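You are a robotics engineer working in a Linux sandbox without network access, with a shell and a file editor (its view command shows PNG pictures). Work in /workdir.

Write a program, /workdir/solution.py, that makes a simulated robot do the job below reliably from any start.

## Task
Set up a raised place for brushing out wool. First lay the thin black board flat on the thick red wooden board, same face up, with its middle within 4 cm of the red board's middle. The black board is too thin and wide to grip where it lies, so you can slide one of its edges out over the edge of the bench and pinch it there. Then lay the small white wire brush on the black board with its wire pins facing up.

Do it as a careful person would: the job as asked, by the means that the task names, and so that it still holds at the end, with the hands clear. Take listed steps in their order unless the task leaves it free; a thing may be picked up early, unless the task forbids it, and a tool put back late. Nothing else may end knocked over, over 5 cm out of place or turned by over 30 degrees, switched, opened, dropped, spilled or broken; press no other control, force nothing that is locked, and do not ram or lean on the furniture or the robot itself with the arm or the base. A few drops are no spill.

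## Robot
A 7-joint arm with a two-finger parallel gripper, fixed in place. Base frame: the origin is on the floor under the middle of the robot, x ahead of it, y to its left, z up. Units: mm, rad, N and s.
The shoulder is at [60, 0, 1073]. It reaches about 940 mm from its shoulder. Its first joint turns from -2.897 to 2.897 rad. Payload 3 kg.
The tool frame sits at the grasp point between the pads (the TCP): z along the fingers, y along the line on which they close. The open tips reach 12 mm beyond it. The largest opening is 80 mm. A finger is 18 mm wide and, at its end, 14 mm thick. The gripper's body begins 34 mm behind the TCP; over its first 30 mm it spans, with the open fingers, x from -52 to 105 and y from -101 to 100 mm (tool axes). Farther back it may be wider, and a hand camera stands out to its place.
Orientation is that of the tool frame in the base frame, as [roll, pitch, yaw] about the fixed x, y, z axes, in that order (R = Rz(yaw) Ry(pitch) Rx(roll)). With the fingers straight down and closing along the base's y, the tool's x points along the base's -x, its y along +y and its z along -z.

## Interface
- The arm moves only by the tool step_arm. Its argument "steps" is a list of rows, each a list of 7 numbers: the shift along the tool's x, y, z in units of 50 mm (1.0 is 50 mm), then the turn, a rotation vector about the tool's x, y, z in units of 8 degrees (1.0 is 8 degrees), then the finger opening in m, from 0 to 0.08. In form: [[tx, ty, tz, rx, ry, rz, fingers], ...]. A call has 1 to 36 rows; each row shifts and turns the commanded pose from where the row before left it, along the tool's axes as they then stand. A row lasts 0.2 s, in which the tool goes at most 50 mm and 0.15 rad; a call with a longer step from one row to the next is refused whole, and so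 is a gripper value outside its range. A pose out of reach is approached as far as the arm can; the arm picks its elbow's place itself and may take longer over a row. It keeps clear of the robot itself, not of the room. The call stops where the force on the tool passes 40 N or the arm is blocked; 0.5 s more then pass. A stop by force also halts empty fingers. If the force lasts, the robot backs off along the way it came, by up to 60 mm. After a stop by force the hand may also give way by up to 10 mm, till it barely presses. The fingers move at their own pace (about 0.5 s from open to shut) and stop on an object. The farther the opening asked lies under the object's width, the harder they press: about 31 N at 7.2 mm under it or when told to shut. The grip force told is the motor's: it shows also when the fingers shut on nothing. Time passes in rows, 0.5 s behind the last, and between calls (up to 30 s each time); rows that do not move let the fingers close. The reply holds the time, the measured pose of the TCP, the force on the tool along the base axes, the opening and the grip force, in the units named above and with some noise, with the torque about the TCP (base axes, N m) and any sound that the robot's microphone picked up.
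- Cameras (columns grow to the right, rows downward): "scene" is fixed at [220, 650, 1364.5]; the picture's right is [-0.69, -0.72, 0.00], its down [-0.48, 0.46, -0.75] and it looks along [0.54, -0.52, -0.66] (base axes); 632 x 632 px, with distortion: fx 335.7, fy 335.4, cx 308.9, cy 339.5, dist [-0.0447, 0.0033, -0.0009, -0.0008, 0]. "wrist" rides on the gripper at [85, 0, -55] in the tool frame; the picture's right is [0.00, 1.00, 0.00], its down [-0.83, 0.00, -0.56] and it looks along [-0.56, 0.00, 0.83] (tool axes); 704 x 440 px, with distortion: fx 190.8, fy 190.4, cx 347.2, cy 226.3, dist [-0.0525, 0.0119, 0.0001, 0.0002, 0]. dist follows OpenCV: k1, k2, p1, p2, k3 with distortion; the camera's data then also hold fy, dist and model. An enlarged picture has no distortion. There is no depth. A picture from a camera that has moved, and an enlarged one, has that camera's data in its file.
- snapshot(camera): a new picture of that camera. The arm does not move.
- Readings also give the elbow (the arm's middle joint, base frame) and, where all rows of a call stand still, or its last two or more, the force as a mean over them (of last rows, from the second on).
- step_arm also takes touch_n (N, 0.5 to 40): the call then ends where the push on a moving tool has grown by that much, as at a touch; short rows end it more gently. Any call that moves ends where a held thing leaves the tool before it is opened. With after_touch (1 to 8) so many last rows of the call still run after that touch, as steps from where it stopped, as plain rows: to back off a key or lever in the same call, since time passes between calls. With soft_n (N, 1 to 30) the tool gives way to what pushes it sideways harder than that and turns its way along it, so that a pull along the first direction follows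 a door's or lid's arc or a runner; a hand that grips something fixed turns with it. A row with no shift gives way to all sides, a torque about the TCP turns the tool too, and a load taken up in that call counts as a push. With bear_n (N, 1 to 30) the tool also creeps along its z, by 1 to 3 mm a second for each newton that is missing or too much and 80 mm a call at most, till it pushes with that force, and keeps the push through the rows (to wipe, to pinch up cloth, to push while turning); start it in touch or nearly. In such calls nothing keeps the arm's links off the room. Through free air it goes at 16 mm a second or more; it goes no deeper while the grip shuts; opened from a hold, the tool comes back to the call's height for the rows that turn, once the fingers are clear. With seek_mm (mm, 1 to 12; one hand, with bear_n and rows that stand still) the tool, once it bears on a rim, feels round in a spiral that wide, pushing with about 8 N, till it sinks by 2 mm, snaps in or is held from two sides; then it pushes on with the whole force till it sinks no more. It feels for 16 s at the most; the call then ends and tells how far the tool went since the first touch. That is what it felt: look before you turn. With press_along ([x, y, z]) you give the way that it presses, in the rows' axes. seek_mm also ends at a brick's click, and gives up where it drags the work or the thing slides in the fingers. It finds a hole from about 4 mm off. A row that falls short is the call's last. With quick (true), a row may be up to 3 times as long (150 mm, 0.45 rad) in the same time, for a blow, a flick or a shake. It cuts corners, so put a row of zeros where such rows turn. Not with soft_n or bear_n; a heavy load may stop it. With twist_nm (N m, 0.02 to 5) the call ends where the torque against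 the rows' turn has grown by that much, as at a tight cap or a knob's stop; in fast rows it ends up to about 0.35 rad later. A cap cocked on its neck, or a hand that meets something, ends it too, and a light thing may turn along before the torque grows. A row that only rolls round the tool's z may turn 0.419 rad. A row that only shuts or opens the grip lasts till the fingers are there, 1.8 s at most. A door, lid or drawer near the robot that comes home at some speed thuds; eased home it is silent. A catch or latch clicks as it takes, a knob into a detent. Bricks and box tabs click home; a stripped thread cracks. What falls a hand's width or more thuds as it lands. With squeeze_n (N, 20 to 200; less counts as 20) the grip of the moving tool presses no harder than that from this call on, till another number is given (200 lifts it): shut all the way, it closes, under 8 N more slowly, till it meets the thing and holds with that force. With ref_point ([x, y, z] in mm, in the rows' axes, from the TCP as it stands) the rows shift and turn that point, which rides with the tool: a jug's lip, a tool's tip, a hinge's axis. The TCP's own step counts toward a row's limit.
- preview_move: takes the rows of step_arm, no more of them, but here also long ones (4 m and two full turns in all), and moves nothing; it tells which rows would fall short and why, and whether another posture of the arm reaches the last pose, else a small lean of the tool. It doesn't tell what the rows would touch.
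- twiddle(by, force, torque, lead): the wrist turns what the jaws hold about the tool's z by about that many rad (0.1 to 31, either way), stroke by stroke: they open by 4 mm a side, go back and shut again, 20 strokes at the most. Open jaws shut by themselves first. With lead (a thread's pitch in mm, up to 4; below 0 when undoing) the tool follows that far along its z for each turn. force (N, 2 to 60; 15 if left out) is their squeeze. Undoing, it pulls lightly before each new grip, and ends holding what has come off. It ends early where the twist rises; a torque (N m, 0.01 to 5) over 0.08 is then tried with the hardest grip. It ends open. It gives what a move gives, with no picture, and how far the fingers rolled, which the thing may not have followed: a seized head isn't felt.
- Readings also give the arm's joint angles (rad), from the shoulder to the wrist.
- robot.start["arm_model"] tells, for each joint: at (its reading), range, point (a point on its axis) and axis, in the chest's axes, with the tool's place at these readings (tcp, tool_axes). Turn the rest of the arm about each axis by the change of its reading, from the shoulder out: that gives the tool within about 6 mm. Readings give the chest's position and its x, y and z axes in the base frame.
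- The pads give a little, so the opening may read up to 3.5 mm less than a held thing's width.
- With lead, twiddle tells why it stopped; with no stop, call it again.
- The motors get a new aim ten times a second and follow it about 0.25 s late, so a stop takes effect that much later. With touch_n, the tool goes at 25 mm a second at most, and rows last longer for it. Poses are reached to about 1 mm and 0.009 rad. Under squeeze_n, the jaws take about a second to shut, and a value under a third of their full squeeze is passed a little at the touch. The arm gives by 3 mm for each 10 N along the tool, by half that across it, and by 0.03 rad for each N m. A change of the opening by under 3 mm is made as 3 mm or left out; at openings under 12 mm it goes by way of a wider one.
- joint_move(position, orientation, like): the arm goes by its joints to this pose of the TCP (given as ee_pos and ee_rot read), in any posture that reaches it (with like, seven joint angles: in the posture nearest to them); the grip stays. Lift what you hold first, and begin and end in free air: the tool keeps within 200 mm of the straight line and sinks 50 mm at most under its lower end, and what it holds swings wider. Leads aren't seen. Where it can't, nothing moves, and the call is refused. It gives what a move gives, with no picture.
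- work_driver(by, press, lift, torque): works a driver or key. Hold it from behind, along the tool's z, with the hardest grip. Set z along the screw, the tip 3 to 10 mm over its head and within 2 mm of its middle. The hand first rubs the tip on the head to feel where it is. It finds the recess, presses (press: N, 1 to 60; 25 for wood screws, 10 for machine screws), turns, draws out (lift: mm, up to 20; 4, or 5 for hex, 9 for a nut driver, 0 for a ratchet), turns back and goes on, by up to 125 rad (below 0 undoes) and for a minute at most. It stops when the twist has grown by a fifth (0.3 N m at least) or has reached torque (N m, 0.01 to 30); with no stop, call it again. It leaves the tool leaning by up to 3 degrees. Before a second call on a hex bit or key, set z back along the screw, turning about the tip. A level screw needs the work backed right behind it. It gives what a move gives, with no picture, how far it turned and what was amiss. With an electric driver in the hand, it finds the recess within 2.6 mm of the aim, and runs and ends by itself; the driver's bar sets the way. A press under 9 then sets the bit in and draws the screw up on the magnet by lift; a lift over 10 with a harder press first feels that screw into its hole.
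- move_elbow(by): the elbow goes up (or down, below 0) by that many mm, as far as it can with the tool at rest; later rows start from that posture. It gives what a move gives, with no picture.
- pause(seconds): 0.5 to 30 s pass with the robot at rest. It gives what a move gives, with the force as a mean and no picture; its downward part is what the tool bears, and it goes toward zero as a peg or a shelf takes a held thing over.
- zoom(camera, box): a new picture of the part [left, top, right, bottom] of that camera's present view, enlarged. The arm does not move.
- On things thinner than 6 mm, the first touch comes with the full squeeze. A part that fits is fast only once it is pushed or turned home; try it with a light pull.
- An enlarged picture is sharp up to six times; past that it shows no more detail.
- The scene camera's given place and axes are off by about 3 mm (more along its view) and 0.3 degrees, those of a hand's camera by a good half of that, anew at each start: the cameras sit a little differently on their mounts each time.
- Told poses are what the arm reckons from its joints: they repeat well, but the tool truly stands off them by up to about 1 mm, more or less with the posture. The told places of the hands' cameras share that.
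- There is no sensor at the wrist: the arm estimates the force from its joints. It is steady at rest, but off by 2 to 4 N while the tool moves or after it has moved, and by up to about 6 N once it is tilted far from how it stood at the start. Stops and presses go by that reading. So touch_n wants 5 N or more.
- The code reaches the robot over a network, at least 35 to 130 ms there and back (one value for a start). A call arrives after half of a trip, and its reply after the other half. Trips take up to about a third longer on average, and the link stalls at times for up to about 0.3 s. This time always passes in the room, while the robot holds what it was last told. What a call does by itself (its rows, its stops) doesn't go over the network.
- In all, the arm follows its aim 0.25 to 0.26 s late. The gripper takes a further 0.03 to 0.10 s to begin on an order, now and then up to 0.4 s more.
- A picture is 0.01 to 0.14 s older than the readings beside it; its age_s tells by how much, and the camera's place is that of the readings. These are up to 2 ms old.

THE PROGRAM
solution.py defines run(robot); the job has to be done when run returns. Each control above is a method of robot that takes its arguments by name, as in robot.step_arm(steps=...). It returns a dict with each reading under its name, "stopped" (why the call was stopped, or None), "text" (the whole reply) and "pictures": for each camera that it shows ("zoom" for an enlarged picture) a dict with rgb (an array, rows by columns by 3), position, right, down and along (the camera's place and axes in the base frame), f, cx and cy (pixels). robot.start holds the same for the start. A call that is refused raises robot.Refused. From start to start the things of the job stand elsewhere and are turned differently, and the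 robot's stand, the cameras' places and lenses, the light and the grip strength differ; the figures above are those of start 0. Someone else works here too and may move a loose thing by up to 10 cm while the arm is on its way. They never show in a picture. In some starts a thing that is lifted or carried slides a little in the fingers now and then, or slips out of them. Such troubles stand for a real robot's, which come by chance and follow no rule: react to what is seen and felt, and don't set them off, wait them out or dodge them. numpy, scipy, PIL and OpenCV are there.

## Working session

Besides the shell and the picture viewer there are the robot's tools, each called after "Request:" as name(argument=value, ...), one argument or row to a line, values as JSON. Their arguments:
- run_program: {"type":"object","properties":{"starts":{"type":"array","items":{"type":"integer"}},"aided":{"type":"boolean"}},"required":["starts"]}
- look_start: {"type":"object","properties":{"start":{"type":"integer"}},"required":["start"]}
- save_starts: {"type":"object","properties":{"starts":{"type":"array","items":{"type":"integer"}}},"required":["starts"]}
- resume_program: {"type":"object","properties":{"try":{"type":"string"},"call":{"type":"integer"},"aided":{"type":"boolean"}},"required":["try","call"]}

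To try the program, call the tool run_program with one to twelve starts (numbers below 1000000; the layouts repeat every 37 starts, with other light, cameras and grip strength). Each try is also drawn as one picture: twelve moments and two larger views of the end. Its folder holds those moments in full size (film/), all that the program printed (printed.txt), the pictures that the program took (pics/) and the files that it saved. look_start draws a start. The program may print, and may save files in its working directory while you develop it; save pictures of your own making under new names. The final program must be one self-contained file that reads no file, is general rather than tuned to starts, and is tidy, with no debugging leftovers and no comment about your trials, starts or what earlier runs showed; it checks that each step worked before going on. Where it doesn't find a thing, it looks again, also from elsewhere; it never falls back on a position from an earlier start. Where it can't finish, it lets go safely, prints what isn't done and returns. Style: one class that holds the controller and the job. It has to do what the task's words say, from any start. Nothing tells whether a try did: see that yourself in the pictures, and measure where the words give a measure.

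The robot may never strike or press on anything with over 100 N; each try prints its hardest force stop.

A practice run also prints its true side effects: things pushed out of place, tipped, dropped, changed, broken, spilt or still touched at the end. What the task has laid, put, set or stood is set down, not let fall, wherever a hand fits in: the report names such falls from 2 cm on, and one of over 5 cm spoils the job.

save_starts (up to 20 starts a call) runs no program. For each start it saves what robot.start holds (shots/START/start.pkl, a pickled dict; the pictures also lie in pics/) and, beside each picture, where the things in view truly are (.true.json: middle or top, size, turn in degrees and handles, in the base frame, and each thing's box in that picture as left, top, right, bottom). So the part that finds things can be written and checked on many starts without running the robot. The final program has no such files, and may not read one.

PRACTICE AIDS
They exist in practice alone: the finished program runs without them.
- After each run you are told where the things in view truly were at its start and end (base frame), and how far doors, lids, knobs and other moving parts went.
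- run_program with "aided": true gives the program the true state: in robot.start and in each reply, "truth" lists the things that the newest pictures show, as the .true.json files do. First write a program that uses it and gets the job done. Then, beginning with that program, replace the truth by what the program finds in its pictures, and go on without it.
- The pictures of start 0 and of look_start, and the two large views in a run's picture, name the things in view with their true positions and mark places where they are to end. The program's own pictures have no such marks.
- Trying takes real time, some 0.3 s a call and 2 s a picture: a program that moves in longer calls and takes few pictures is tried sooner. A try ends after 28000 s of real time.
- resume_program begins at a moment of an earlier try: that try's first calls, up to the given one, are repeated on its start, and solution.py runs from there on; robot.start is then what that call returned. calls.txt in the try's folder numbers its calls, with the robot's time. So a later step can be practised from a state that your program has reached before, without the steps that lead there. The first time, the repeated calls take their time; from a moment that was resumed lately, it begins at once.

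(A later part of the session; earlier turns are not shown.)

```bash
cd /workdir && cat dbg.py ed.py util.py mm.py && ls runs && cat exp/base.py
```

```text
# ---- development logging ----
import functools, traceback, time as _time
np.set_printoptions(linewidth=220, suppress=True, precision=1)
_log = open('log.txt', 'w')
def L(*a): print(*a, file=_log, flush=True)
_N = np.array([1, 1, 0]) / 2 ** .5; _T = np.array([1, -1, 0]) / 2 ** .5
def tnz(p): return np.array([p @ _T, p @ _N, p[2]])
TRUTH = {}
class Spy:
    def __init__(s, r): s.r = r; s.start = r.start; s.Refused = r.Refused; s.n = 0; s.note(r.start)
    def note(s, o):
        for x in o.get('truth') or []: TRUTH[x['name'].split()[0]] = x
    def __getattr__(s, k):
        def f(**kw):
            s.n += 1
            try: o = getattr(s.r, k)(**kw)
            except s.Refused as e: L('   REFUSED', k, e); raise
            s.note(o)
            if 'ee_pos' in o:
                extra = [l for l in o['text'].split('\n') if ':' not in l[:45] or 'sound' in l or 'hear' in l]
                L(f"   {s.n} {k[:5]} t{o['time_s']} {tnz(np.array(o['ee_pos']))} F{o['force']} gap {o['finger_gap']}/{o['finger_force']} q{np.array(o['joint angles']).round(1)}", o['stopped'] or '', *([] if o['stopped'] else extra))
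            else: L(f'   {s.n} {k} {kw}')
            return o
        return f
def err(th):
    if th is None: return 'None'
    t = TRUTH.get({'black': 'black', 'red': 'red', 'white': 'wire'}[th.kind.colour])
    o = f"{th.kind.colour} {tnz(at(th.xy, th.z))} yaw {np.degrees(th.yaw):.1f} sh {th.share:.2f} iv {th.in_view:.2f} su {th.support:.0f}"
    if t:
        e = tnz(at(th.xy - t['centre'][:2], th.z - t['foot_top_z'][0]))
        o += f" ERR {e} {np.degrees(wrap(th.yaw - np.radians(t['yaw']), np.pi / 2)):.1f} tilt {t['tilt']}"
    return o
def show(o):
    if isinstance(o, Record):
        if hasattr(o, 'rgb'): return 'view'
        if hasattr(o, 'share'): return err(o)
        return {k: (round(float(v), 2) if np.isscalar(v) and not isinstance(v, str) else v) for k, v in vars(o).items() if np.size(v) < 8 and k != 'kind'}
    return o
def wrapm(name, enter):
    f = getattr(Job, name)
    @functools.wraps(f)
    def g(self, *a, **k):
        if enter: L('>', name)
        o = f(self, *a, **k)
        if o is not None or not enter: L('  <', name, show(o))
        if name == 'find_edge' and o:
            t = TRUTH.get('red'); L('    edge', round(self.edge, 1), round(np.degrees(bearing(self.inward)), 2), 'red-edge', round(self.red.xy @ self.inward - self.edge - 130, 1))
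        if name == 'see_boards' and o: L('    lies', self.black.lies, 'lift', round(self.black.lift, 1), 'miss', round(np.linalg.norm(self.black.xy - self.red.xy), 1))
        return o
    setattr(Job, name, g)
for n in 'survey slide_out carry centre pick_brush put_brush look_for_brush'.split(): wrapm(n, True)
for n in 'fit find_edge see_boards plan_carry choose_grip feel_down pins_up'.split(): wrapm(n, False)
_run = run
def run(robot):
    try: _run(Spy(robot))
    except Exception: L(traceback.format_exc()); raise
import re
def sub(a,b,f='main.py'):
    s=open(f).read(); assert s.count(a)==1,(s.count(a),a); open(f,'w').write(s.replace(a,b))
def meth(name,new,f='main.py'):
    s=open(f).read()
    m=re.search(r'(    @staticmethod\n)?    def '+name+r'\(.*?(?=\n    def |\n    @staticmethod|\n    # -----|\n\ndef )',s,re.S); assert m,name
    open(f,'w').write(s[:m.start()]+new.strip('\n')+'\n'+s[m.end():] if new else s[:m.start()]+s[m.end()+1:])
import pickle, json, numpy as np, cv2
def load(i):
    s=pickle.load(open(f'/workdir/shots/{i}/start.pkl','rb'))
    t={}
    for c in('scene','wrist'):
        for x in json.load(open(f'/workdir/shots/{i}/pics/000_{c}.true.json'))['things']: t[x['name']]=x
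    return s,t
def loadpic(path):
    p=json.load(open(path[:-4]+'.json')); p={k:(np.array(v) if isinstance(v,list) else v) for k,v in p.items()}
    p['rgb']=cv2.imread(path)[:,:,::-1].copy(); return p
def project(p,P):
    d=np.asarray(P,float)-p['position']
    z=d@p['along']; x=d@p['right']/z; y=d@p['down']/z
    k=p.get('dist'); 
    if k is not None:
        r2=x*x+y*y; g=1+k[0]*r2+k[1]*r2**2+k[4]*r2**3
        x,y=x*g+2*k[2]*x*y+k[3]*(r2+2*x*x), y*g+k[2]*(r2+2*y*y)+2*k[3]*x*y
        z=np.where(r2>6,-1,z)
    return np.stack([p['f']*x+p['cx'],p.get('fy',p['f'])*y+p['cy']],-1),z
def ray(p,uv):
    uv=np.asarray(uv,float).reshape(-1,1,2)
    K=np.array([[p['f'],0,p['cx']],[0,p.get('fy',p['f']),p['cy']],[0,0,1]])
    k=p.get('dist'); k=np.zeros(5) if k is None else np.array(k,float)
    xy=cv2.undistortPointsIter(uv,K,k,None,None,(3,50,1e-9)).reshape(-1,2)
    return xy[:,:1]*p['right']+xy[:,1:]*p['down']+p['along']
def hit(p,uv,z):
    d=ray(p,uv); return p['position']+d*((z-p['position'][2])/d[:,2:])
N=np.array([1,1,0])/2**.5; T=np.array([1,-1,0])/2**.5
def ortho(p,z,t0,t1,n0,n1,s=1.0):
    tt,nn=np.meshgrid(np.arange(t0,t1,s),np.arange(n1,n0,-s))
    P=tt[...,None]*T+nn[...,None]*N+[0,0,z]
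    uv,zz=project(p,P); uv[zz<=0]=-10
    return cv2.remap(p['rgb'],uv[...,0].astype('f4'),uv[...,1].astype('f4'),cv2.INTER_CUBIC)
import sys,cv2
from mont import mont
cols=int(sys.argv[1]); w=int(sys.argv[2])
ims=[]
for f in sys.argv[3:]:
    im=cv2.imread(f); cv2.putText(im,'/'.join(f.split('/')[-3:]),(5,14),0,.45,(0,255,0),1); ims.append(im)
cv2.imwrite('/tmp/m.png',mont(ims,cols,w))
003_start0
004_start0
005_start6
006_start0
006_start1
006_start10
006_start11
006_start12
006_start2
006_start3
006_start4
006_start5
006_start7
006_start8
006_start9
007_start0
import numpy as np, cv2, time
from scipy.spatial.transform import Rotation as Rot
np.set_printoptions(linewidth=200,suppress=True,precision=3)
import numpy as np, pickle
from scipy.spatial.transform import Rotation as Rot
N=np.array([1,1,0])/2**.5; T=np.array([1,-1,0])/2**.5
def mdh(a,d,al,th):
    ca,sa,c,s=np.cos(al),np.sin(al),np.cos(th),np.sin(th)
    return np.array([[c,-s,0,a],[s*ca,c*ca,-sa,-d*sa],[s*sa,c*sa,ca,d*ca],[0,0,0,1]])
h=np.pi/2
DH=[(0,333,0),(0,0,-h),(0,316,h),(82.5,0,h),(-82.5,384,-h),(0,0,h),(88,0,h)]
LO=np.array([-2.86234,-1.72788,-2.86234,0.10472,-2.86234,-0.57596,-3.64774]);HI=np.array([2.86234,1.72788,2.86234,3.03687,2.86234,3.12414,2.07694])
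def topanda(q): return np.array([q[0],q[1],q[2],-q[3],q[4],np.pi-q[5],q[6]+np.pi/4])
SG=np.array([1,1,1,-1,1,-1,1])
def frames(q):
    qp=topanda(q); M=np.eye(4); M[:3,3]=[60,0,740]; F=[]
    for (a,d,al),th in zip(DH,qp):
        M=M@mdh(a,d,al,th); F.append(M)
    F.append(M@mdh(0,207,0,-np.pi/4+np.pi))
    return F
def vm(a,d,al,th):
    th=np.asarray(th,float); M=np.zeros(th.shape+(4,4))
    ca,sa,c,s=np.cos(al),np.sin(al),np.cos(th),np.sin(th)
    M[...,0,0]=c;M[...,0,1]=-s;M[...,0,3]=a
    M[...,1,0]=s*ca;M[...,1,1]=c*ca;M[...,1,2]=-sa;M[...,1,3]=-d*sa
    M[...,2,0]=s*sa;M[...,2,1]=c*sa;M[...,2,2]=ca;M[...,2,3]=d*ca;M[...,3,3]=1
    return M
OFF=np.array([0,0,0,0,0,np.pi,np.pi/4])
TOOL=mdh(0,207,0,3*np.pi/4)
def vframes(Q):
    Qp=Q*SG+OFF; M=np.eye(4); M[:3,3]=[60,0,740]; F=[]
    for k,(a,d,al) in enumerate(DH):
        M=M@vm(a,d,al,Qp[...,k]); F.append(M)
    F.append(M@TOOL); return F
S=np.array([60,0,1073.])
def ik(p,R,n=120):
    Tt=np.eye(4);Tt[:3,:3]=R;Tt[:3,3]=p
    q7=np.linspace(LO[6],HI[6],n)+OFF[6]
    T6=Tt@np.linalg.inv(TOOL)@np.linalg.inv(vm(*DH[6],q7))
    v=np.einsum('nji,nj->ni',T6[:,:3,:3],S-T6[:,:3,3]); L=np.linalg.norm(v,axis=1)
    l1,l2=np.hypot(316,82.5),np.hypot(384,82.5)
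    with np.errstate(invalid='ignore'):
        q4=np.arctan2(316,82.5)+np.arctan2(384,82.5)+np.arccos((l1*l1+l2*l2-L*L)/(2*l1*l2))-2*np.pi
        T35=vm(*DH[3],q4)@vm(*DH[4],0*q4)
        u=np.einsum('nji,nj->ni',T35[:,:3,:3],np.array([0,0,-316.])-T35[:,:3,3])
        out=[]
        for sg in(1,-1):
            q6=np.arctan2(v[:,0],v[:,1])+sg*np.arccos(u[:,2]/np.hypot(v[:,0],v[:,1]))
            w=np.einsum('nij,nj->ni',vm(*DH[5],q6)[:,:3,:3],v)
            q5=np.arctan2(u[:,1],u[:,0])-np.arctan2(w[:,1],w[:,0])
            R3=T6[:,:3,:3]@(vm(*DH[3],q4)@vm(*DH[4],q5)@vm(*DH[5],q6))[:,:3,:3].transpose(0,2,1)
            for s2 in(1,-1):
                q2=s2*np.arccos(R3[:,2,2]); q1=np.arctan2(s2*R3[:,1,2],s2*R3[:,0,2]); q3=np.arctan2(s2*R3[:,2,1],-s2*R3[:,2,0])
                Q=(np.stack([q1,q2,q3,q4,q5,q6,q7],1)-OFF)*SG
                mid=(LO+HI)/2; Q=(Q-mid+np.pi)%(2*np.pi)-np.pi+mid
                out.append(Q)
    Q=np.concatenate(out); return Q[np.all((Q>=LO)&(Q<=HI),1)]
# spheres: frame index, centre, radius
SP=[]
def cap(f,a,b,r,n):
    for s in np.linspace(0,1,n): SP.append((f,np.array(a)*(1-s)+np.array(b)*s,r))
cap(1,(0,0,-60),(0,0,60),62,3)
cap(2,(0,0,-220),(0,0,-70),62,3)
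cap(3,(0,0,-60),(0,0,60),62,3)
cap(4,(0,0,-310),(0,0,-210),60,3)
cap(4,(0,80,-200),(0,80,-60),30,4)
cap(4,(0,60,0),(0,60,0),55,1)
cap(5,(0,0,-30),(0,0,10),52,2)
cap(6,(0,0,-40),(0,0,80),47,4)
cap(7,(0,-72,-68),(0,72,-68),34,5)
cap(7,(85,-15,-62),(85,15,-62),24,2)
SF=np.array([s[0] for s in SP]);SC=np.array([s[1] for s in SP],float);SR=np.array([s[2] for s in SP],float)
def spheres(Q):
    F=np.stack(vframes(Q),-3)[...,SF,:,:]
    return np.einsum('...ij,...j->...i',F[...,:3,:3],SC)+F[...,:3,3]
def clear(Q,edge):
    P=spheres(Q)
    def box(d): return np.linalg.norm(np.maximum(d,0),axis=-1)+np.minimum(d.max(-1),0)
    bench=box(np.stack([edge-P@N,P[...,2]-800],-1))-SR
    plate=box(np.stack([abs(P[...,0])-163,abs(P[...,1]-50)-177,abs(P[...,2]-720)-20],-1))-SR
    col=np.linalg.norm(P-np.stack([60+0*P[...,0],0*P[...,0],np.clip(P[...,2],740,1073)],-1),axis=-1)-75-SR
    pole=np.hypot(P[...,0]+160,P[...,1]-173)-30-SR
    arm=SF<7
    up=np.linalg.norm(P[...,SF>=5,None,:]-P[...,None,SF<=2,:],axis=-1)-SR[SF>=5][:,None]-SR[SF<=2]
    fo=np.linalg.norm(P[...,SF>=7,None,:]-P[...,None,SF==4,:],axis=-1)-SR[SF>=7][:,None]-SR[SF==4]
    return np.stack([bench[...,arm].min(-1),plate.min(-1),col[...,SF>=4].min(-1),pole.min(-1),up.min((-1,-2)),fo.min((-1,-2))],-1)
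def level(psi,roll):
    z=np.cos(psi)*N-np.sin(psi)*T; y=np.array([0,0,roll*1.]); return np.stack([np.cross(y,z),y,z],1)

UP=np.array([0,0,1.])
def down(x): 
    z=-UP; return np.stack([x,np.cross(z,x),z],1)
class B:
    def __init__(s,robot):
        s.r=robot; s.take(robot.start); s.gap=0.08; s.tr={}
        s.take(robot.start)
    def take(s,o,tag=''):
        if 'ee_pos' in o: s.o=o; s.p=np.array(o['ee_pos']); s.R=Rot.from_euler('xyz',o['ee_rot']).as_matrix(); s.q=np.array(o['joint angles'])
        if hasattr(s,'tr'):
            t=o.get('truth') or []
            if isinstance(t,dict): t=t.get('things',[])
            for x in t: s.tr[x['name']]=x
        if 'ee_pos' not in o: print(tag,o['text'][:200]); return o
        print(tag,'t',o['time_s'],'tnz',np.array([s.p@T,s.p@N,s.p[2]]),'F',o['force'],'M',o['torque'],'gap',o['finger_gap'],o['finger_force'],'q',s.q,o['stopped'],list(o.get('pictures',{})))
        return o
    def move(s,p=None,R=None,gap=None,v=40,w=0.14,hold=0,tag='move',**kw):
        p=s.p if p is None else np.array(p,float); R=s.R if R is None else R
        if gap is not None: s.gap=gap
        rv=Rot.from_matrix(s.R.T@R).as_rotvec()
        n=max(1,int(np.ceil(max(np.linalg.norm(p-s.p)/v,np.linalg.norm(rv)/w))))
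        rows=[]
        for i in range(n):
            Ri=s.R@Rot.from_rotvec(rv*i/n).as_matrix()
            rows.append([*(Ri.T@(p-s.p)/n/50),*(np.degrees(rv)/n/8),s.gap])
        rows+=[[0]*6+[s.gap]]*hold
        for i in range(0,len(rows),36):
            o=s.take(s.r.step_arm(steps=[[float(x) for x in r] for r in rows[i:i+36]],**kw),tag)
            if o['stopped']: break
        return o
    def jm(s,p,R,like=None):
        kw={} if like is None else dict(like=[float(x) for x in like])
        return s.take(s.r.joint_move(position=[float(x) for x in p],orientation=Rot.from_matrix(R).as_euler('xyz').tolist(),**kw),'jm')
    def snap(s,c): return s.take(s.r.snapshot(camera=c),'snap')
    def zoom_at(s,P,half=50):
        c=s.r.start['pictures']['scene']; d=P-c['position']; z=d@c['along']
        u=c['cx']+c['f']*(d@c['right'])/z; v=c['cy']+c['f']*(d@c['down'])/z
        u=np.clip(u,half,632-half);v=np.clip(v,half,632-half)
        return s.take(s.r.zoom(camera='scene',box=[int(u-half),int(v-half),int(u+half),int(v+half)]),'zoom')
```

```bash
cd /workdir && sed -n 316,562p main.py
```

```text
        maps = {"red": ramp(yellowness, 0.34, 0.2) * ramp((r - g) / (view.value + 8), 0.13, 0.22),
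                "black": ramp(view.value, 125, 85) * ramp(saturation, 0.38, 0.2),
                "white": ramp(view.value, 95, 135) * ramp(saturation, 0.44, 0.24) * ramp(r - g, 55, 35),
                "wood": ramp(saturation, 0.38, 0.52) * ramp(yellowness, 0.2, 0.34)}
        view.maps = {name: (2 * share - 1) * view.seen for name, share in maps.items()}
        return view

    def unhidden(self, view, camera):
        """1 for the pixels that the robot itself does not cover."""
        seen = np.ones(view.rgb.shape[:2], np.float32)
        if camera == "wrist":
            for side, (thick, front, back) in product((1, -1), ((17, 14, -10), (30, -8, -36))):
                box = np.array(list(product((-13, 13), side * (self.gap / 2 + np.array([-3, thick])), (front, back))))
                pixels = self.project(view, self.position + box @ self.axes.T)
                cv2.fillConvexPoly(seen, cv2.convexHull(pixels.astype(np.int32)), 0)
            seen[int(self.project(view, self.position + self.axes @ [25, 0, -33])[1]):] = 0
        else:
            balls = self.balls(self.joints)
            depths = (balls - view.position) @ view.along
            for pixel, depth, radius in zip(self.project(view, balls), depths, BALL_RADIUS):
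                if depth > radius:
                    cv2.circle(seen, pixel.astype(int).tolist(), int(view.f * (radius + 12) / depth), 0, -1)
        return seen

    @staticmethod
    def project(view, points):
        """The pixels of points; far off the picture for those that the camera cannot face."""
        offset = points - view.position
        depth = np.maximum(offset @ view.along, 1e-3)
        x, y = offset @ view.right / depth, offset @ view.down / depth
        facing = x * x + y * y < 7
        x, y = np.where(facing, x, 0), np.where(facing, y, 0)
        k1, k2, p1, p2, k3 = getattr(view, "dist", np.zeros(5))
        square = x * x + y * y
        gain = 1 + square * (k1 + square * (k2 + square * k3))
        u = view.cx + view.f * (x * gain + 2 * p1 * x * y + p2 * (square + 2 * x * x))
        v = view.cy + getattr(view, "fy", view.f) * (y * gain + p1 * (square + 2 * y * y) + 2 * p2 * x * y)
        return np.where(facing[..., None], np.stack([u, v], -1), -1000)

    def sample(self, view, image, points):
        """An image's values at a two-dimensional array of points; 0 off the picture."""
        return cv2.remap(image, self.project(view, points).astype(np.float32), None, cv2.INTER_LINEAR)

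    @staticmethod
    def grid(centre, reach, step):
        ticks = np.arange(-round(reach / step), round(reach / step) + 1) * step
        return centre + np.stack(np.meshgrid(ticks, ticks), -1)

    def evidence(self, view, kind):
        """The colour map of a thing, with what may lie on top of it left open."""
        cover = {"red": "black", "black": "white"}.get(kind.colour)
        image = view.maps[kind.colour]
        return image if cover is None else np.where(view.maps[cover] > 0, np.maximum(image, 0), image)

    def match(self, view, kind, heights, centre, reach):
        """The best rough pose of a thing: most of its colour inside its outline, least around it."""
        step = 4.0 if kind is BRUSH else 8.0
        size = int(np.linalg.norm(kind.outline, axis=1).max() / step) + 5
        places = self.grid(centre, reach + size * step, step)
        image = self.evidence(view, kind)
        tops = [self.sample(view, image, at(places, z + kind.thick)) for z in heights]
        best = Record(score=-np.inf)
        for yaw in np.radians(np.arange(0, 360 if kind is BRUSH else 180, 7.5)):
            def filled(outline):
                corners = np.round(16 * (turned(outline, yaw) / step + size)).astype(np.int32)
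                return cv2.fillPoly(np.zeros((2 * size + 1,) * 2, np.float32), [corners], 1, shift=4)

            body = filled(kind.outline)
            around = cv2.dilate(body, np.ones((7, 7))) - body
            if kind is BRUSH:
                body = body - filled(PIN_FIELD)
            for z, top in zip(heights, tops):
                scores = cv2.matchTemplate(top, body / body.sum() - around / around.sum(), cv2.TM_CCORR)
                _, score, _, (column, row) = cv2.minMaxLoc(scores)
                if score > best.score:
                    best = Record(kind=kind, xy=places[row + size, column + size], yaw=yaw, z=z, score=score)
        return best

    def fit(self, view, thing, free_height=False):
        """A thing's pose, fitted to the ends of its colour near a rough one; None if they do not fit."""
        kind, xy, yaw, z = thing.kind, thing.xy, thing.yaw, thing.z
        image = self.evidence(view, kind)
        local, local_normals = outline_points(kind, 3.0)
        across = np.linspace(-1, 1, 21)
        for reach in (8, 6, 4, 4, 4) if kind is BRUSH else (20, 14, 9, 6, 6, 6):
            points, normals = xy + turned(local, yaw), turned(local_normals, yaw)
            away = np.sum(normals * (points - view.position[:2]), 1)
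            heights = z + np.where(away > 0, kind.thick, kind.thick / 2 if kind is BRUSH else 0)
            pixel = 1 / np.maximum(1e-3, np.linalg.norm(
                self.project(view, at(points + normals, heights)) - self.project(view, at(points, heights)), axis=1))
            span = np.maximum(reach, 2.5 * pixel)
            lines = at(points[:, None] + (span[:, None] * across)[..., None] * normals[:, None], heights[:, None])
            values = self.sample(view, image, lines)
            visible = self.sample(view, view.seen, lines).min(1) > 0.99
            crisp = visible & (values[:, :2].mean(1) > 0.5) & (values[:, -2:].mean(1) < -0.5)
            if crisp.sum() < 20:
                return None
            offsets = span * (values[:, 1:] + values[:, :-1]).mean(1) / 2 + kind.fringe * pixel
            slopes = np.column_stack([normals, np.sum(normals * turned(points - xy, np.pi / 2), 1) / 100,
                                      free_height * away / (view.position[2] - heights)])
            weights = crisp * 1.0
            for _ in range(6):
                information = slopes.T @ (slopes * weights[:, None]) + 0.05 * np.eye(4)
                change = np.linalg.solve(information, slopes.T @ (weights * offsets))
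                misfit = (offsets - slopes @ change) / np.maximum(1.5, 0.7 * pixel)
                weights = crisp / (1 + misfit ** 2)
            xy, yaw, z = xy + change[:2], yaw + change[2] / 100, z + change[3]
        agreeing = crisp & (np.abs(misfit) < 1.6)
        support = np.linalg.eigvalsh(normals[agreeing].T @ normals[agreeing])[0]
        if support < 3 or agreeing.sum() < 0.6 * crisp.sum():
            return None
        return Record(kind=kind, xy=xy, yaw=yaw, z=z, share=agreeing.sum() / visible.sum(),
                      in_view=visible.mean(), support=support)

    def find(self, view, kind, heights, centre, reach, free_height=False):
        """Finds a thing at one of these heights, within reach of a place; None if it is not seen."""
        rough = self.match(view, kind, heights, centre, reach)
        return self.fit(view, rough, free_height) if rough.score > 0.8 else None

    def find_edge(self, view):
        """The bench edge: the straight end of the wood between the boards and the robot."""
        middle = (self.red.xy + self.black.xy) / 2
        depths, lengths = np.arange(-450.0, 0.0, 3), np.arange(-420.0, 420.0, 6)

        def wood(angle, origin, depths):
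            places = origin + turned(np.stack(np.meshgrid(depths, lengths), -1), angle)
            return self.sample(view, view.maps["wood"], at(places, self.bench))

        def best_line(angle):
            profile = wood(angle, middle, depths).mean(0)
            steps = np.convolve(profile, [0.5, 0.5, -0.2, -0.2, -0.2, -0.2, -0.2], "valid")
            return steps.max(), angle, depths[np.argmax(steps) + 5]

        outward = bearing(middle - self.shoulder[:2])
        score, angle, depth = max(best_line(outward + turn) for turn in np.radians(np.arange(-70, 70, 0.7)))
        origin = middle + depth * unit(angle)
        for reach in (9.0, 6.0, 6.0):
            values = wood(angle, origin, np.linspace(-reach, reach, 21))
            crisp = (values[:, -2:].mean(1) > 0.5) & (values[:, :2].mean(1) < -0.5) & np.all(values != 0, 1)
            if score < 0.6 or crisp.sum() < 30:
                return False
            offsets, weights = -reach * values.mean(1), crisp * 1.0
            for _ in range(5):
                line = np.polyfit(lengths, offsets, 1, w=weights)
                weights = crisp / np.hypot(1, offsets - np.polyval(line, lengths))
            origin, angle = origin + line[1] * unit(angle), angle - line[0]
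        self.inward, self.edge = unit(angle), origin @ unit(angle)
        return True

    def is_bare(self, view, places, height):
        """Whether these places show the bare bench."""
        return np.mean(self.sample(view, view.maps["wood"], at(places.reshape(1, -1, 2), height)) < -0.5) < 0.05

    def pins_up(self, view, brush):
        """Whether the head shows its dark field of pins rather than its white back."""
        def brightness(middle, reach, height):
            places = brush.xy + turned(self.grid(np.array(middle), reach, 2.0), brush.yaw)
            return np.median(self.sample(view, view.value, at(places, brush.z + height)))

        return brightness([HEAD_GRIP, 0], 14, 20) < 0.8 * brightness([15, 0], 6, BRUSH.thick)

    def look_from(self, place, height=290, tilt=0.35):
        """A picture by the hand camera from above a place, or from as near to there as the arm gets."""
        outward = bearing(place - self.shoulder[:2]) if self.edge is None else bearing(self.inward)
        axes = hand_down(outward + np.pi, tilt)
        self.opening = 0.08
        self.travel(self.within_reach(at(place, self.bench + height) - axes @ CAMERA, axes), axes)
        return self.picture("wrist")

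    def lookouts(self, place):
        """A place to look from, followed by others around it."""
        return [place] + [place + 130 * unit(angle) for angle in np.radians([0, 90, 180, 270])]

    # ----------------------------------------------------------- finding things

    def spot_red(self):
        """Finds roughly where the red board lies and, by its size, how high; turns the arm if need be."""
        views = [self.prepare(self.robot.start["pictures"][camera], camera) for camera in ("wrist", "scene")]
        level = self.position[2]
        heights = np.arange(level - 420, level - 120, 30)
        for turn in (0.8, 0.0, -0.8, -1.6, 1.6, None):
            red, view = max(((self.match(view, RED, heights, self.shoulder[:2], 900), view) for view in views),
                            key=lambda pair: pair[0].score)
            if red.score > 1.55:
                self.red = self.fit(view, red, free_height=True) or red
                self.bench = max(self.red.z, level - 310)
                return True
            if turn is not None:
                for angle in np.linspace(bearing(self.aim - self.shoulder), turn, 5)[1:]:
                    self.move(at(self.shoulder[:2] + 460 * unit(angle), level), hand_down(angle + np.pi))
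                views = [self.picture("wrist"), self.picture("scene")]
        return False

    def survey(self):
        """Finds both boards and the bench's height and edge."""
        if not self.spot_red():
            return False
        place = self.red.xy
        for number in range(8):
            view = self.look_from(self.lookouts(place)[max(0, number - 3)])
            heights = self.bench + np.arange(-120, 121, 30)
            red = self.find(view, RED, heights, self.red.xy, 250, free_height=True)
            if not red:
                continue
            self.red, place = red, red.xy
            if red.in_view < 0.85 or red.share < 0.75:
                continue
            self.bench = red.z
            self.black = self.find(view, BLACK, [self.bench], red.xy, 700)
            if self.black:
                place = (red.xy + self.black.xy) / 2
                if self.black.in_view > 0.8 and self.find_edge(view):
                    return True
        return False

    def look_at_boards(self):
        """Measures both boards anew from above."""
        for place in self.lookouts((self.red.xy + self.black.xy) / 2):
            view = self.look_from(place)
            if self.see_boards(view):
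                return view
        return None

    def see_boards(self, view):
        """Takes both boards' poses from a picture, if it shows them well enough."""
        black = self.find(view, BLACK, [self.bench, self.bench + RED.thick], self.black.xy, 450, free_height=True)
        if not black or black.in_view < 0.7:
            return False
        red = self.fit(view, self.red) or self.find(view, RED, [self.bench], self.red.xy, 250)
        if red:
            self.red = red
        elif depth_inside(self.red, black.xy) < 0:
            return False
        corners = black.xy + turned(outline_points(BLACK, 10)[0], black.yaw)
        lift = black.z - self.bench
        if depth_inside(self.red, corners).max() < 0:
            black.lies, black.z = "on the bench", self.bench
        elif depth_inside(self.red, black.xy) > 0:
            black.lies, black.z = "on the red board", self.bench + RED.thick
        else:
            black.lies, black.z = "leaning", self.bench + RED.thick / 2
        self.black = self.fit(view, black) or black
        self.black.lies, self.black.lift = black.lies, lift
        return True

    def see_brush(self, view, centre, reach):
        """The brush in a picture, on the bench or on the black board; None if it is not seen."""
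```

```bash
cd /workdir && ls runs/007_start0 runs/007_start0/pics | head -90; cat runs/007_start0/log.txt | cut -c1-200 | sed -n 1,140p
```

```text
runs/007_start0:
calls.txt
film
film.png
log.txt
pics
printed.txt
solution.py

runs/007_start0/pics:
000_scene.json
000_scene.png
000_wrist.json
000_wrist.png
003_wrist.json
003_wrist.png
005_wrist.json
005_wrist.png
008_wrist.json
008_wrist.png
017_wrist.json
017_wrist.png
035_wrist.json
035_wrist.png
038_wrist.json
038_wrist.png
046_wrist.json
046_wrist.png
049_wrist.json
049_wrist.png
053_wrist.json
053_wrist.png
055_wrist.json
055_wrist.png
071_wrist.json
071_wrist.png
073_wrist.json
073_wrist.png
077_wrist.json
077_wrist.png
079_wrist.json
079_wrist.png
084_wrist.json
084_wrist.png
088_wrist.json
088_wrist.png
090_wrist.json
090_wrist.png
106_wrist.json
106_wrist.png
108_wrist.json
108_wrist.png
112_wrist.json
112_wrist.png
114_wrist.json
114_wrist.png
124_wrist.json
124_wrist.png
128_wrist.json
128_wrist.png
130_wrist.json
130_wrist.png
140_wrist.json
140_wrist.png
144_wrist.json
144_wrist.png
146_wrist.json
146_wrist.png
156_wrist.json
156_wrist.png
160_wrist.json
160_wrist.png
162_wrist.json
162_wrist.png
172_wrist.json
172_wrist.png
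> survey
  < fit red [ 27.9 620.3 798.7] yaw 135.3 sh 0.89 iv 1.00 su 132 ERR [-1.8  0.9 -1.3] 0.3 tilt 0
   1 step_ t5.3 [  26.9  681.7 1008.1] F[1.3, -0.7, 2.3] gap 80.1/0.0 q[ 0.5  0.6  0.4  1.4 -0.2  1.6  0.1] 
   2 snapshot {'camera': 'wrist'}
  < fit red [ 29.  618.3 799. ] yaw 135.3 sh 1.00 iv 1.00 su 132 ERR [-0.7 -1.1 -1. ] 0.3 tilt 0
  < fit black [352.1 587.3 799. ] yaw 135.3 sh 0.53 iv 0.92 su 58 ERR [ 2.1 -3.1 -1. ] 0.3 tilt 0
  < find_edge True
    edge 488.9 45.43 red-edge -0.8
  < survey True
   3 step_ t8.3 [ 190.1  663.7 1009. ] F[0.5, 0.0, -0.1] gap 80.1/0.2 q[ 0.3  0.6  0.3  1.4 -0.2  1.6 -0.1] 
   4 snapshot {'camera': 'wrist'}
  < fit black [352.3 588.9 790.8] yaw 135.3 sh 1.00 iv 1.00 su 116 ERR [ 2.3 -1.5 -9.2] 0.3 tilt 0
  < fit red [ 29.2 617.5 799. ] yaw 135.3 sh 1.00 iv 1.00 su 132 ERR [-0.5 -1.9 -1. ] 0.3 tilt 0
  < fit black [351.5 586.2 799. ] yaw 135.2 sh 0.49 iv 1.00 su 57 ERR [ 1.5 -4.2 -1. ] 0.2 tilt 0
  < see_boards True
    lies on the bench lift -8.2 miss 323.8
  < plan_carry None
> slide_out
   5 step_ t10.6 [351.9 692.7 880.1] F[1.5, -1.4, -0.2] gap 80.1/0.0 q[ 0.1  0.8  0.3  1.5 -0.2  0.9 -0.3] 
   6 snapshot {'camera': 'wrist'}
  < fit black [346.3 586.7 799. ] yaw 135.5 sh 0.79 iv 0.53 su 35 ERR [-3.7 -3.8 -1. ] 0.5 tilt 0
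   7 step_ t11.9 [351.  693.  839.9] F[-0.2, -1.3, -0.1] gap 80.1/0.0 q[ 0.1  0.8  0.3  1.5 -0.3  0.9 -0.3] 
   8 step_ t14.2 [351.5 692.8 812.5] F[0.1, -1.1, 0.3] gap 80.1/0.1 q[ 0.1  0.9  0.3  1.4 -0.3  0.8 -0.3] stopped in row 7: the force on the tool changed by as much as was asked; the commanded pose no
  < feel_down 1.4993394053354905
   9 step_ t15.0 [351.4 692.5 814.5] F[0.4, -1.5, -0.6] gap 80.1/0.0 q[ 0.1  0.9  0.3  1.4 -0.3  0.8 -0.3] 
   10 step_ t17.3 [351.9 629.6 814. ] F[-0.5, 0.0, 0.0] gap 80.1/0.1 q[ 0.1  0.7  0.3  1.7 -0.3  0.7 -0.3] 
   11 step_ t18.1 [351.4 634.3 814. ] F[-2.1, -2.7, -1.1] gap 80.1/0.0 q[ 0.1  0.7  0.3  1.7 -0.3  0.7 -0.3] 
   12 step_ t19.2 [351.  634.1 890.2] F[-0.1, -1.7, -1.2] gap 80.1/0.0 q[ 0.   0.6  0.3  1.7 -0.2  0.8 -0.4] 
   13 step_ t21.0 [ 189.9  662.6 1009.5] F[3.1, -1.3, -0.3] gap 80.1/0.0 q[ 0.3  0.6  0.3  1.4 -0.2  1.6 -0.1] 
   14 snapshot {'camera': 'wrist'}
  < fit black [353.4 530.3 792.5] yaw 135.5 sh 0.59 iv 1.00 su 87 ERR [ 2.6 -2.9 -7.5] 0.5 tilt 0
  < fit red [ 29.5 617.5 799. ] yaw 135.3 sh 1.00 iv 1.00 su 132 ERR [-0.2 -2.  -1. ] 0.3 tilt 0
  < fit black [344.7 529.8 800.5] yaw 135.5 sh 0.44 iv 1.00 su 42 ERR [-6.  -3.4  0.5] 0.5 tilt 0
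  < see_boards True
    lies on the bench lift -8.0 miss 327.2
  < plan_carry {'merit': 39.87, 'margin': 42.45, 'side': 1.0, 'pick': array([663.8, -12.6, 804. ]), 'middle': array([417. , 374.8]), 'put': array([436.8, 225.6, 821.5]), 'yaw': 2.19, 'posture': array(
> carry
   15 joint t24.4 [510.2 415.2 981. ] F[-0.5, -0.5, 1.0] gap 80.1/0.0 q[-0.7  0.6  0.3  1.8  1.2  1.7 -0.8] 
   16 step_ t26.0 [510.2 415.3 803.7] F[0.4, 0.0, 0.6] gap 39.9/0.0 q[-0.7  1.   0.3  1.6  1.1  1.6 -1. ] 
   17 step_ t27.9 [478.  460.5 804.3] F[0.6, -0.8, 0.6] gap 39.9/0.0 q[-0.6  1.   0.3  1.7  1.2  1.5 -1. ] 
   18 step_ t29.3 [478.1 460.4 803.8] F[0.7, -0.7, 0.8] gap 6.0/30.9 q[-0.6  1.   0.3  1.7  1.2  1.5 -1. ] 
   19 step_ t31.0 [478.  460.  837.5] F[-0.1, -1.8, 0.2] gap 6.0/31.2 q[-0.6  0.9  0.3  1.7  1.2  1.5 -1. ] 
   20 step_ t32.2 [478.1 470.9 837.1] F[-0.8, -0.7, -1.6] gap 6.0/30.9 q[-0.7  0.9  0.4  1.8  1.4  1.4 -1.1] 
   21 step_ t36.7 [148.8 468.  837.6] F[-0.7, -1.5, 0.5] gap 6.0/31.0 q[-0.6  0.6  0.6  2.6  1.8  1.2 -1.7] 
   22 step_ t38.3 [148.8 467.8 821.4] F[0.0, -2.7, 1.1] gap 6.0/31.2 q[-0.6  0.7  0.6  2.6  1.8  1.2 -1.7] 
   23 step_ t39.8 [148.6 467.7 820.4] F[-0.2, -2.0, 1.4] gap 36.0/0.2 q[-0.6  0.7  0.6  2.6  1.8  1.2 -1.7] 
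   24 step_ t41.2 [219.7 456.4 821. ] F[-0.2, -0.9, 1.4] gap 36.0/0.1 q[-0.6  0.7  0.5  2.5  1.7  1.3 -1.6] 
   25 step_ t43.7 [539.5 415.7 820.5] F[-0.1, -0.6, 1.3] gap 36.0/0.0 q[-0.7  1.   0.3  1.7  1.3  1.5 -1. ] 
   26 step_ t45.4 [509.3 415.3 980.1] F[-0.5, -0.9, 1.4] gap 36.0/0.0 q[-0.7  0.6  0.3  1.8  1.2  1.6 -0.8] 
   27 joint t48.5 [ 187.   634.8 1009.9] F[1.6, -1.5, 0.0] gap 36.0/0.0 q[ 0.7  0.5 -0.1  1.5 -0.   1.5 -0.2] 
   28 snapshot {'camera': 'wrist'}
  < fit black [ 33.3 557.6 811.8] yaw 125.7 sh 0.86 iv 1.00 su 102 ERR [-2.  -3.8 -6.2] 0.7 tilt 0
  < fit red [ 29.1 617.5 799. ] yaw 135.2 sh 0.38 iv 0.92 su 45 ERR [-0.6 -1.9 -1. ] 0.2 tilt 0
  < fit black [ 40.4 555.3 818.5] yaw 125.7 sh 0.49 iv 1.00 su 58 ERR [ 5.  -6.2  0.5] 0.7 tilt 0
  < see_boards True
    lies on the red board lift 11.3 miss 63.2
> centre
   29 step_ t51.0 [ 22.5 449.9 898.2] F[-0.7, 0.2, -0.8] gap 80.1/0.1 q[ 0.8 -0.1  0.   2.7  0.   0.5  0.2] 
   30 snapshot {'camera': 'wrist'}
  < fit black [ 42.2 552.3 818.5] yaw 122.2 sh 0.36 iv 0.70 su 21 ERR [ 6.9 -9.2  0.5] -2.8 tilt 0
   31 step_ t52.2 [ 23.1 450.6 858.7] F[0.8, -1.2, 0.2] gap 80.1/0.0 q[0.8 0.  0.  2.7 0.  0.4 0.2] 
   32 step_ t54.1 [ 22.7 450.5 832.7] F[-0.6, -1.2, -0.1] gap 80.1/0.0 q[ 0.8  0.1  0.   2.7 -0.   0.3  0.2] 
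   33 step_ t56.5 [ 29.1 521.6 832.6] F[-0.3, -1.4, 0.8] gap 80.1/0.0 q[ 0.8  0.3  0.1  2.5 -0.   0.4  0. ] 
   34 step_ t57.4 [ 29.2 516.4 832.3] F[-0.7, 0.0, 1.3] gap 80.1/0.0 q[ 0.8  0.2  0.1  2.5 -0.   0.4  0. ] 
   35 step_ t58.4 [ 29.7 516.  890.9] F[0.7, -0.8, -1.0] gap 80.1/0.1 q[ 0.7  0.1  0.1  2.5 -0.   0.6  0. ] 
   36 step_ t60.1 [  33.9  647.5 1010. ] F[-0.1, -0.7, 0.0] gap 80.1/0.1 q[ 0.8  0.4  0.   1.6 -0.   1.5  0. ] 
   37 snapshot {'camera': 'wrist'}
  < fit black [ 25.4 617.1 811.2] yaw 135.6 sh 1.00 iv 1.00 su 116 ERR [-0.  -0.9 -6.8] 0.6 tilt 0
  < fit None
  < fit None
  < fit None
  < see_boards True
    lies on the red board lift 10.7 miss 3.7
> look_for_brush
  < fit None
  < fit white [-335.2  766.9  824.5] yaw 318.0 sh 0.24 iv 1.00 su 5 ERR [-599.7  -63.3   24.5] 3.0 tilt 0
   38 step_ t63.0 [ 218.   795.6 1005.5] F[-0.1, -0.1, 0.5] gap 80.1/0.1 q[ 0.6  0.9 -0.   0.9  0.   1.4 -0.2] 
   39 snapshot {'camera': 'wrist'}
  < fit white [263.6 827.8 800.5] yaw 315.1 sh 0.87 iv 1.00 su 54 ERR [-0.9 -2.4  0.5] 0.1 tilt 0
  < fit white [249.9 815.8 824.5] yaw 315.4 sh 0.50 iv 1.00 su 9 ERR [-14.6 -14.4  24.5] 0.4 tilt 0
  < look_for_brush view
  < pins_up True
> pick_brush
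  < choose_grip {'spot': [-54.0, np.float64(-26.5)], 'heading': 1.57, 'lean': 0.0, 'width': 62.0, 'opening': 80.0, 'merit': -15.0}
   40 joint t68.8 [209.7 800.8 971. ] F[-0.3, -1.3, -1.3] gap 80.1/0.0 q[ 0.4  0.9  0.4  1.  -0.3  1.3 -3.3] 
   41 step_ t70.2 [209.9 800.8 890.1] F[0.0, 0.1, -0.2] gap 80.1/0.1 q[ 0.4  1.   0.4  1.  -0.3  1.2 -3.2] 
   42 snapshot {'camera': 'wrist'}
  < fit white [265.6 831.8 800.5] yaw 315.3 sh 0.92 iv 1.00 su 49 ERR [1.2 1.6 0.5] 0.3 tilt 0
   43 step_ t71.7 [211.5 805.5 837. ] F[-0.4, -2.3, 0.5] gap 80.1/0.0 q[ 0.4  1.1  0.3  1.  -0.3  1.1 -3.2] 
   44 snapshot {'camera': 'wrist'}
  < fit white [268.1 833.2 800.5] yaw 314.7 sh 0.68 iv 1.00 su 29 ERR [3.6 3.1 0.5] -0.3 tilt 0
   45 step_ t72.8 [213.7 807.1 836.7] F[-0.8, -0.7, -0.5] gap 80.1/0.1 q[ 0.4  1.1  0.3  1.  -0.3  1.1 -3.2] 
   46 step_ t74.6 [214.  807.4 825.2] F[-1.4, -0.2, -0.2] gap 80.1/0.0 q[ 0.4  1.1  0.3  1.  -0.3  1.1 -3.2] stopped in row 5: the force on the tool changed by as much as was asked; the commanded pose
   47 step_ t75.4 [214.3 807.4 829.7] F[-1.0, -1.3, -0.1] gap 80.1/0.1 q[ 0.4  1.1  0.3  1.  -0.3  1.1 -3.2] 
   48 step_ t77.3 [213.7 807.1 812.2] F[0.0, -0.9, 0.3] gap 80.1/0.0 q[ 0.4  1.1  0.3  1.  -0.4  1.1 -3.2] stopped in row 5: the force on the tool changed by as much as was asked; the commanded pose n
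  < feel_down -0.2999999999999545
   49 step_ t78.2 [213.8 807.  814.7] F[0.1, -0.7, -1.4] gap 80.1/0.0 q[ 0.4  1.1  0.3  1.  -0.4  1.1 -3.2] 
   50 step_ t79.7 [214.1 806.8 815. ] F[0.2, -0.7, 2.7] gap 60.3/31.1 q[ 0.4  1.1  0.3  1.  -0.4  1.1 -3.2] 
  < pick_brush {'spot': [-54.0, np.float64(-26.5)], 'heading': 1.57, 'lean': 0.0, 'width': 62.0, 'opening': 80.0, 'merit': -15.0}
> put_brush
   51 step_ t81.6 [214.  806.7 857.1] F[-0.1, -1.9, -0.6] gap 0.0/22.3 q[ 0.4  1.1  0.4  1.  -0.3  1.1 -3.2] stopped in row 4: the held thing left the tool; the commanded pose is now the measured one
   52 step_ t83.2 [213.9 806.6 857.1] F[-0.4, -1.9, -1.0] gap 80.1/0.0 q[ 0.4  1.1  0.4  1.  -0.3  1.1 -3.2] 
   53 step_ t84.3 [214.4 807.  886.4] F[-0.5, -1.7, -1.4] gap 80.1/0.1 q[ 0.4  1.   0.4  1.  -0.3  1.2 -3.2] 
   54 step_ t85.5 [214.3 807.  970.4] F[1.1, -1.2, 0.2] gap 80.1/0.1 q[ 0.4  1.   0.4  0.9 -0.3  1.3 -3.2] 
   55 joint t90.7 [  24.6  678.4 1009.7] F[-0.7, -1.1, -1.4] gap 80.1/0.2 q[ 0.9  0.6 -0.1  1.4  0.1  1.5 -0. ] 
   56 snapshot {'camera': 'wrist'}
  < fit black [ 25.7 616.4 811.2] yaw 135.7 sh 0.98 iv 1.00 su 116 ERR [ 0.3 -1.6 -6.8] 0.7 tilt 0
  < fit None
  < fit None
  < fit black [ 21.9 618.2 818.5] yaw 135.6 sh 0.52 iv 1.00 su 56 ERR [-3.5  0.2  0.5] 0.6 tilt 0
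  < see_boards True
    lies on the red board lift 10.7 miss 7.2
> look_for_brush
  < fit None
  < fit white [-318.8  769.7  824.5] yaw 140.3 sh 0.27 iv 0.93 su 5 ERR [-588.2  -61.2   24.5] 8.3 tilt 0
   57 step_ t93.4 [ 218.6  795.5 1006.5] F[0.4, 0.8, 0.1] gap 80.1/0.0 q[ 0.6  0.9 -0.1  0.9  0.1  1.4 -0.3] 
   58 snapshot {'camera': 'wrist'}
  < fit white [268.5 828.6 800.5] yaw 311.7 sh 0.82 iv 1.00 su 51 ERR [-0.9 -2.3  0.5] -0.3 tilt 0
  < fit white [253.3 816.6 824.5] yaw 312.7 sh 0.49 iv 1.00 su 9 ERR [-16.1 -14.3  24.5] 0.7 tilt 0
  < look_for_brush view
  < pins_up True
> pick_brush
  < choose_grip {'spot': [-54.0, np.float64(-26.5)], 'heading': 1.57, 'lean': 0.0, 'width': 62.0, 'opening': 80.0, 'merit': -15.0}
   59 joint t99.0 [213.2 805.6 970.3] F[1.1, -0.3, 0.9] gap 80.1/0.1 q[ 0.5  0.9  0.2  0.9 -0.2  1.3 -3.2] 
   60 step_ t100.2 [213.5 805.1 889.6] F[-0.3, -1.0, 0.7] gap 80.1/0.0 q[ 0.4  1.   0.2  1.  -0.2  1.2 -3.2] 
   61 snapshot {'camera': 'wrist'}
  < fit white [270.5 833.  800.5] yaw 312.0 sh 0.90 iv 1.00 su 49 ERR [1.1 2.2 0.5] -0.0 tilt 0
   62 step_ t101.7 [214.8 809.8 837.2] F[0.0, 0.2, 0.5] gap 80.1/0.1 q[ 0.5  1.1  0.2  0.9 -0.2  1.1 -3.2] 
   63 snapshot {'camera': 'wrist'}
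  < fit None
  < fit white [206.6 845.8 800.5] yaw 312.3 sh 0.78 iv 0.91 su 30 ERR [3.  1.5 0.5] 0.3 tilt 0
   64 step_ t103.1 [215.  809.7 866.3] F[-1.5, -0.9, -0.6] gap 80.1/0.1 q[ 0.5  1.1  0.2  1.  -0.2  1.1 -3.3] 
   65 step_ t104.4 [214.7 809.7 970.9] F[0.6, -1.8, 0.2] gap 80.1/0.1 q[ 0.5  1.   0.2  0.9 -0.2  1.3 -3.3] 
   66 joint t109.2 [270.8 747.8 985.4] F[-1.2, 0.1, -0.1] gap 80.1/0.0 q[ 0.5  0.7 -0.1  1.3  0.   1.2 -0.3] 
   67 snapshot {'camera': 'wrist'}
> look_for_brush
  < fit white [204.3 839.7 800.5] yaw 311.6 sh 0.87 iv 1.00 su 51 ERR [ 0.6 -4.6  0.5] -0.4 tilt 0
  < fit white [212.6 819.9 824.5] yaw 313.8 sh 0.50 iv 0.99 su 15 ERR [  9.  -24.4  24.5] 1.8 tilt 0
  < look_for_brush view
  < pins_up True
```

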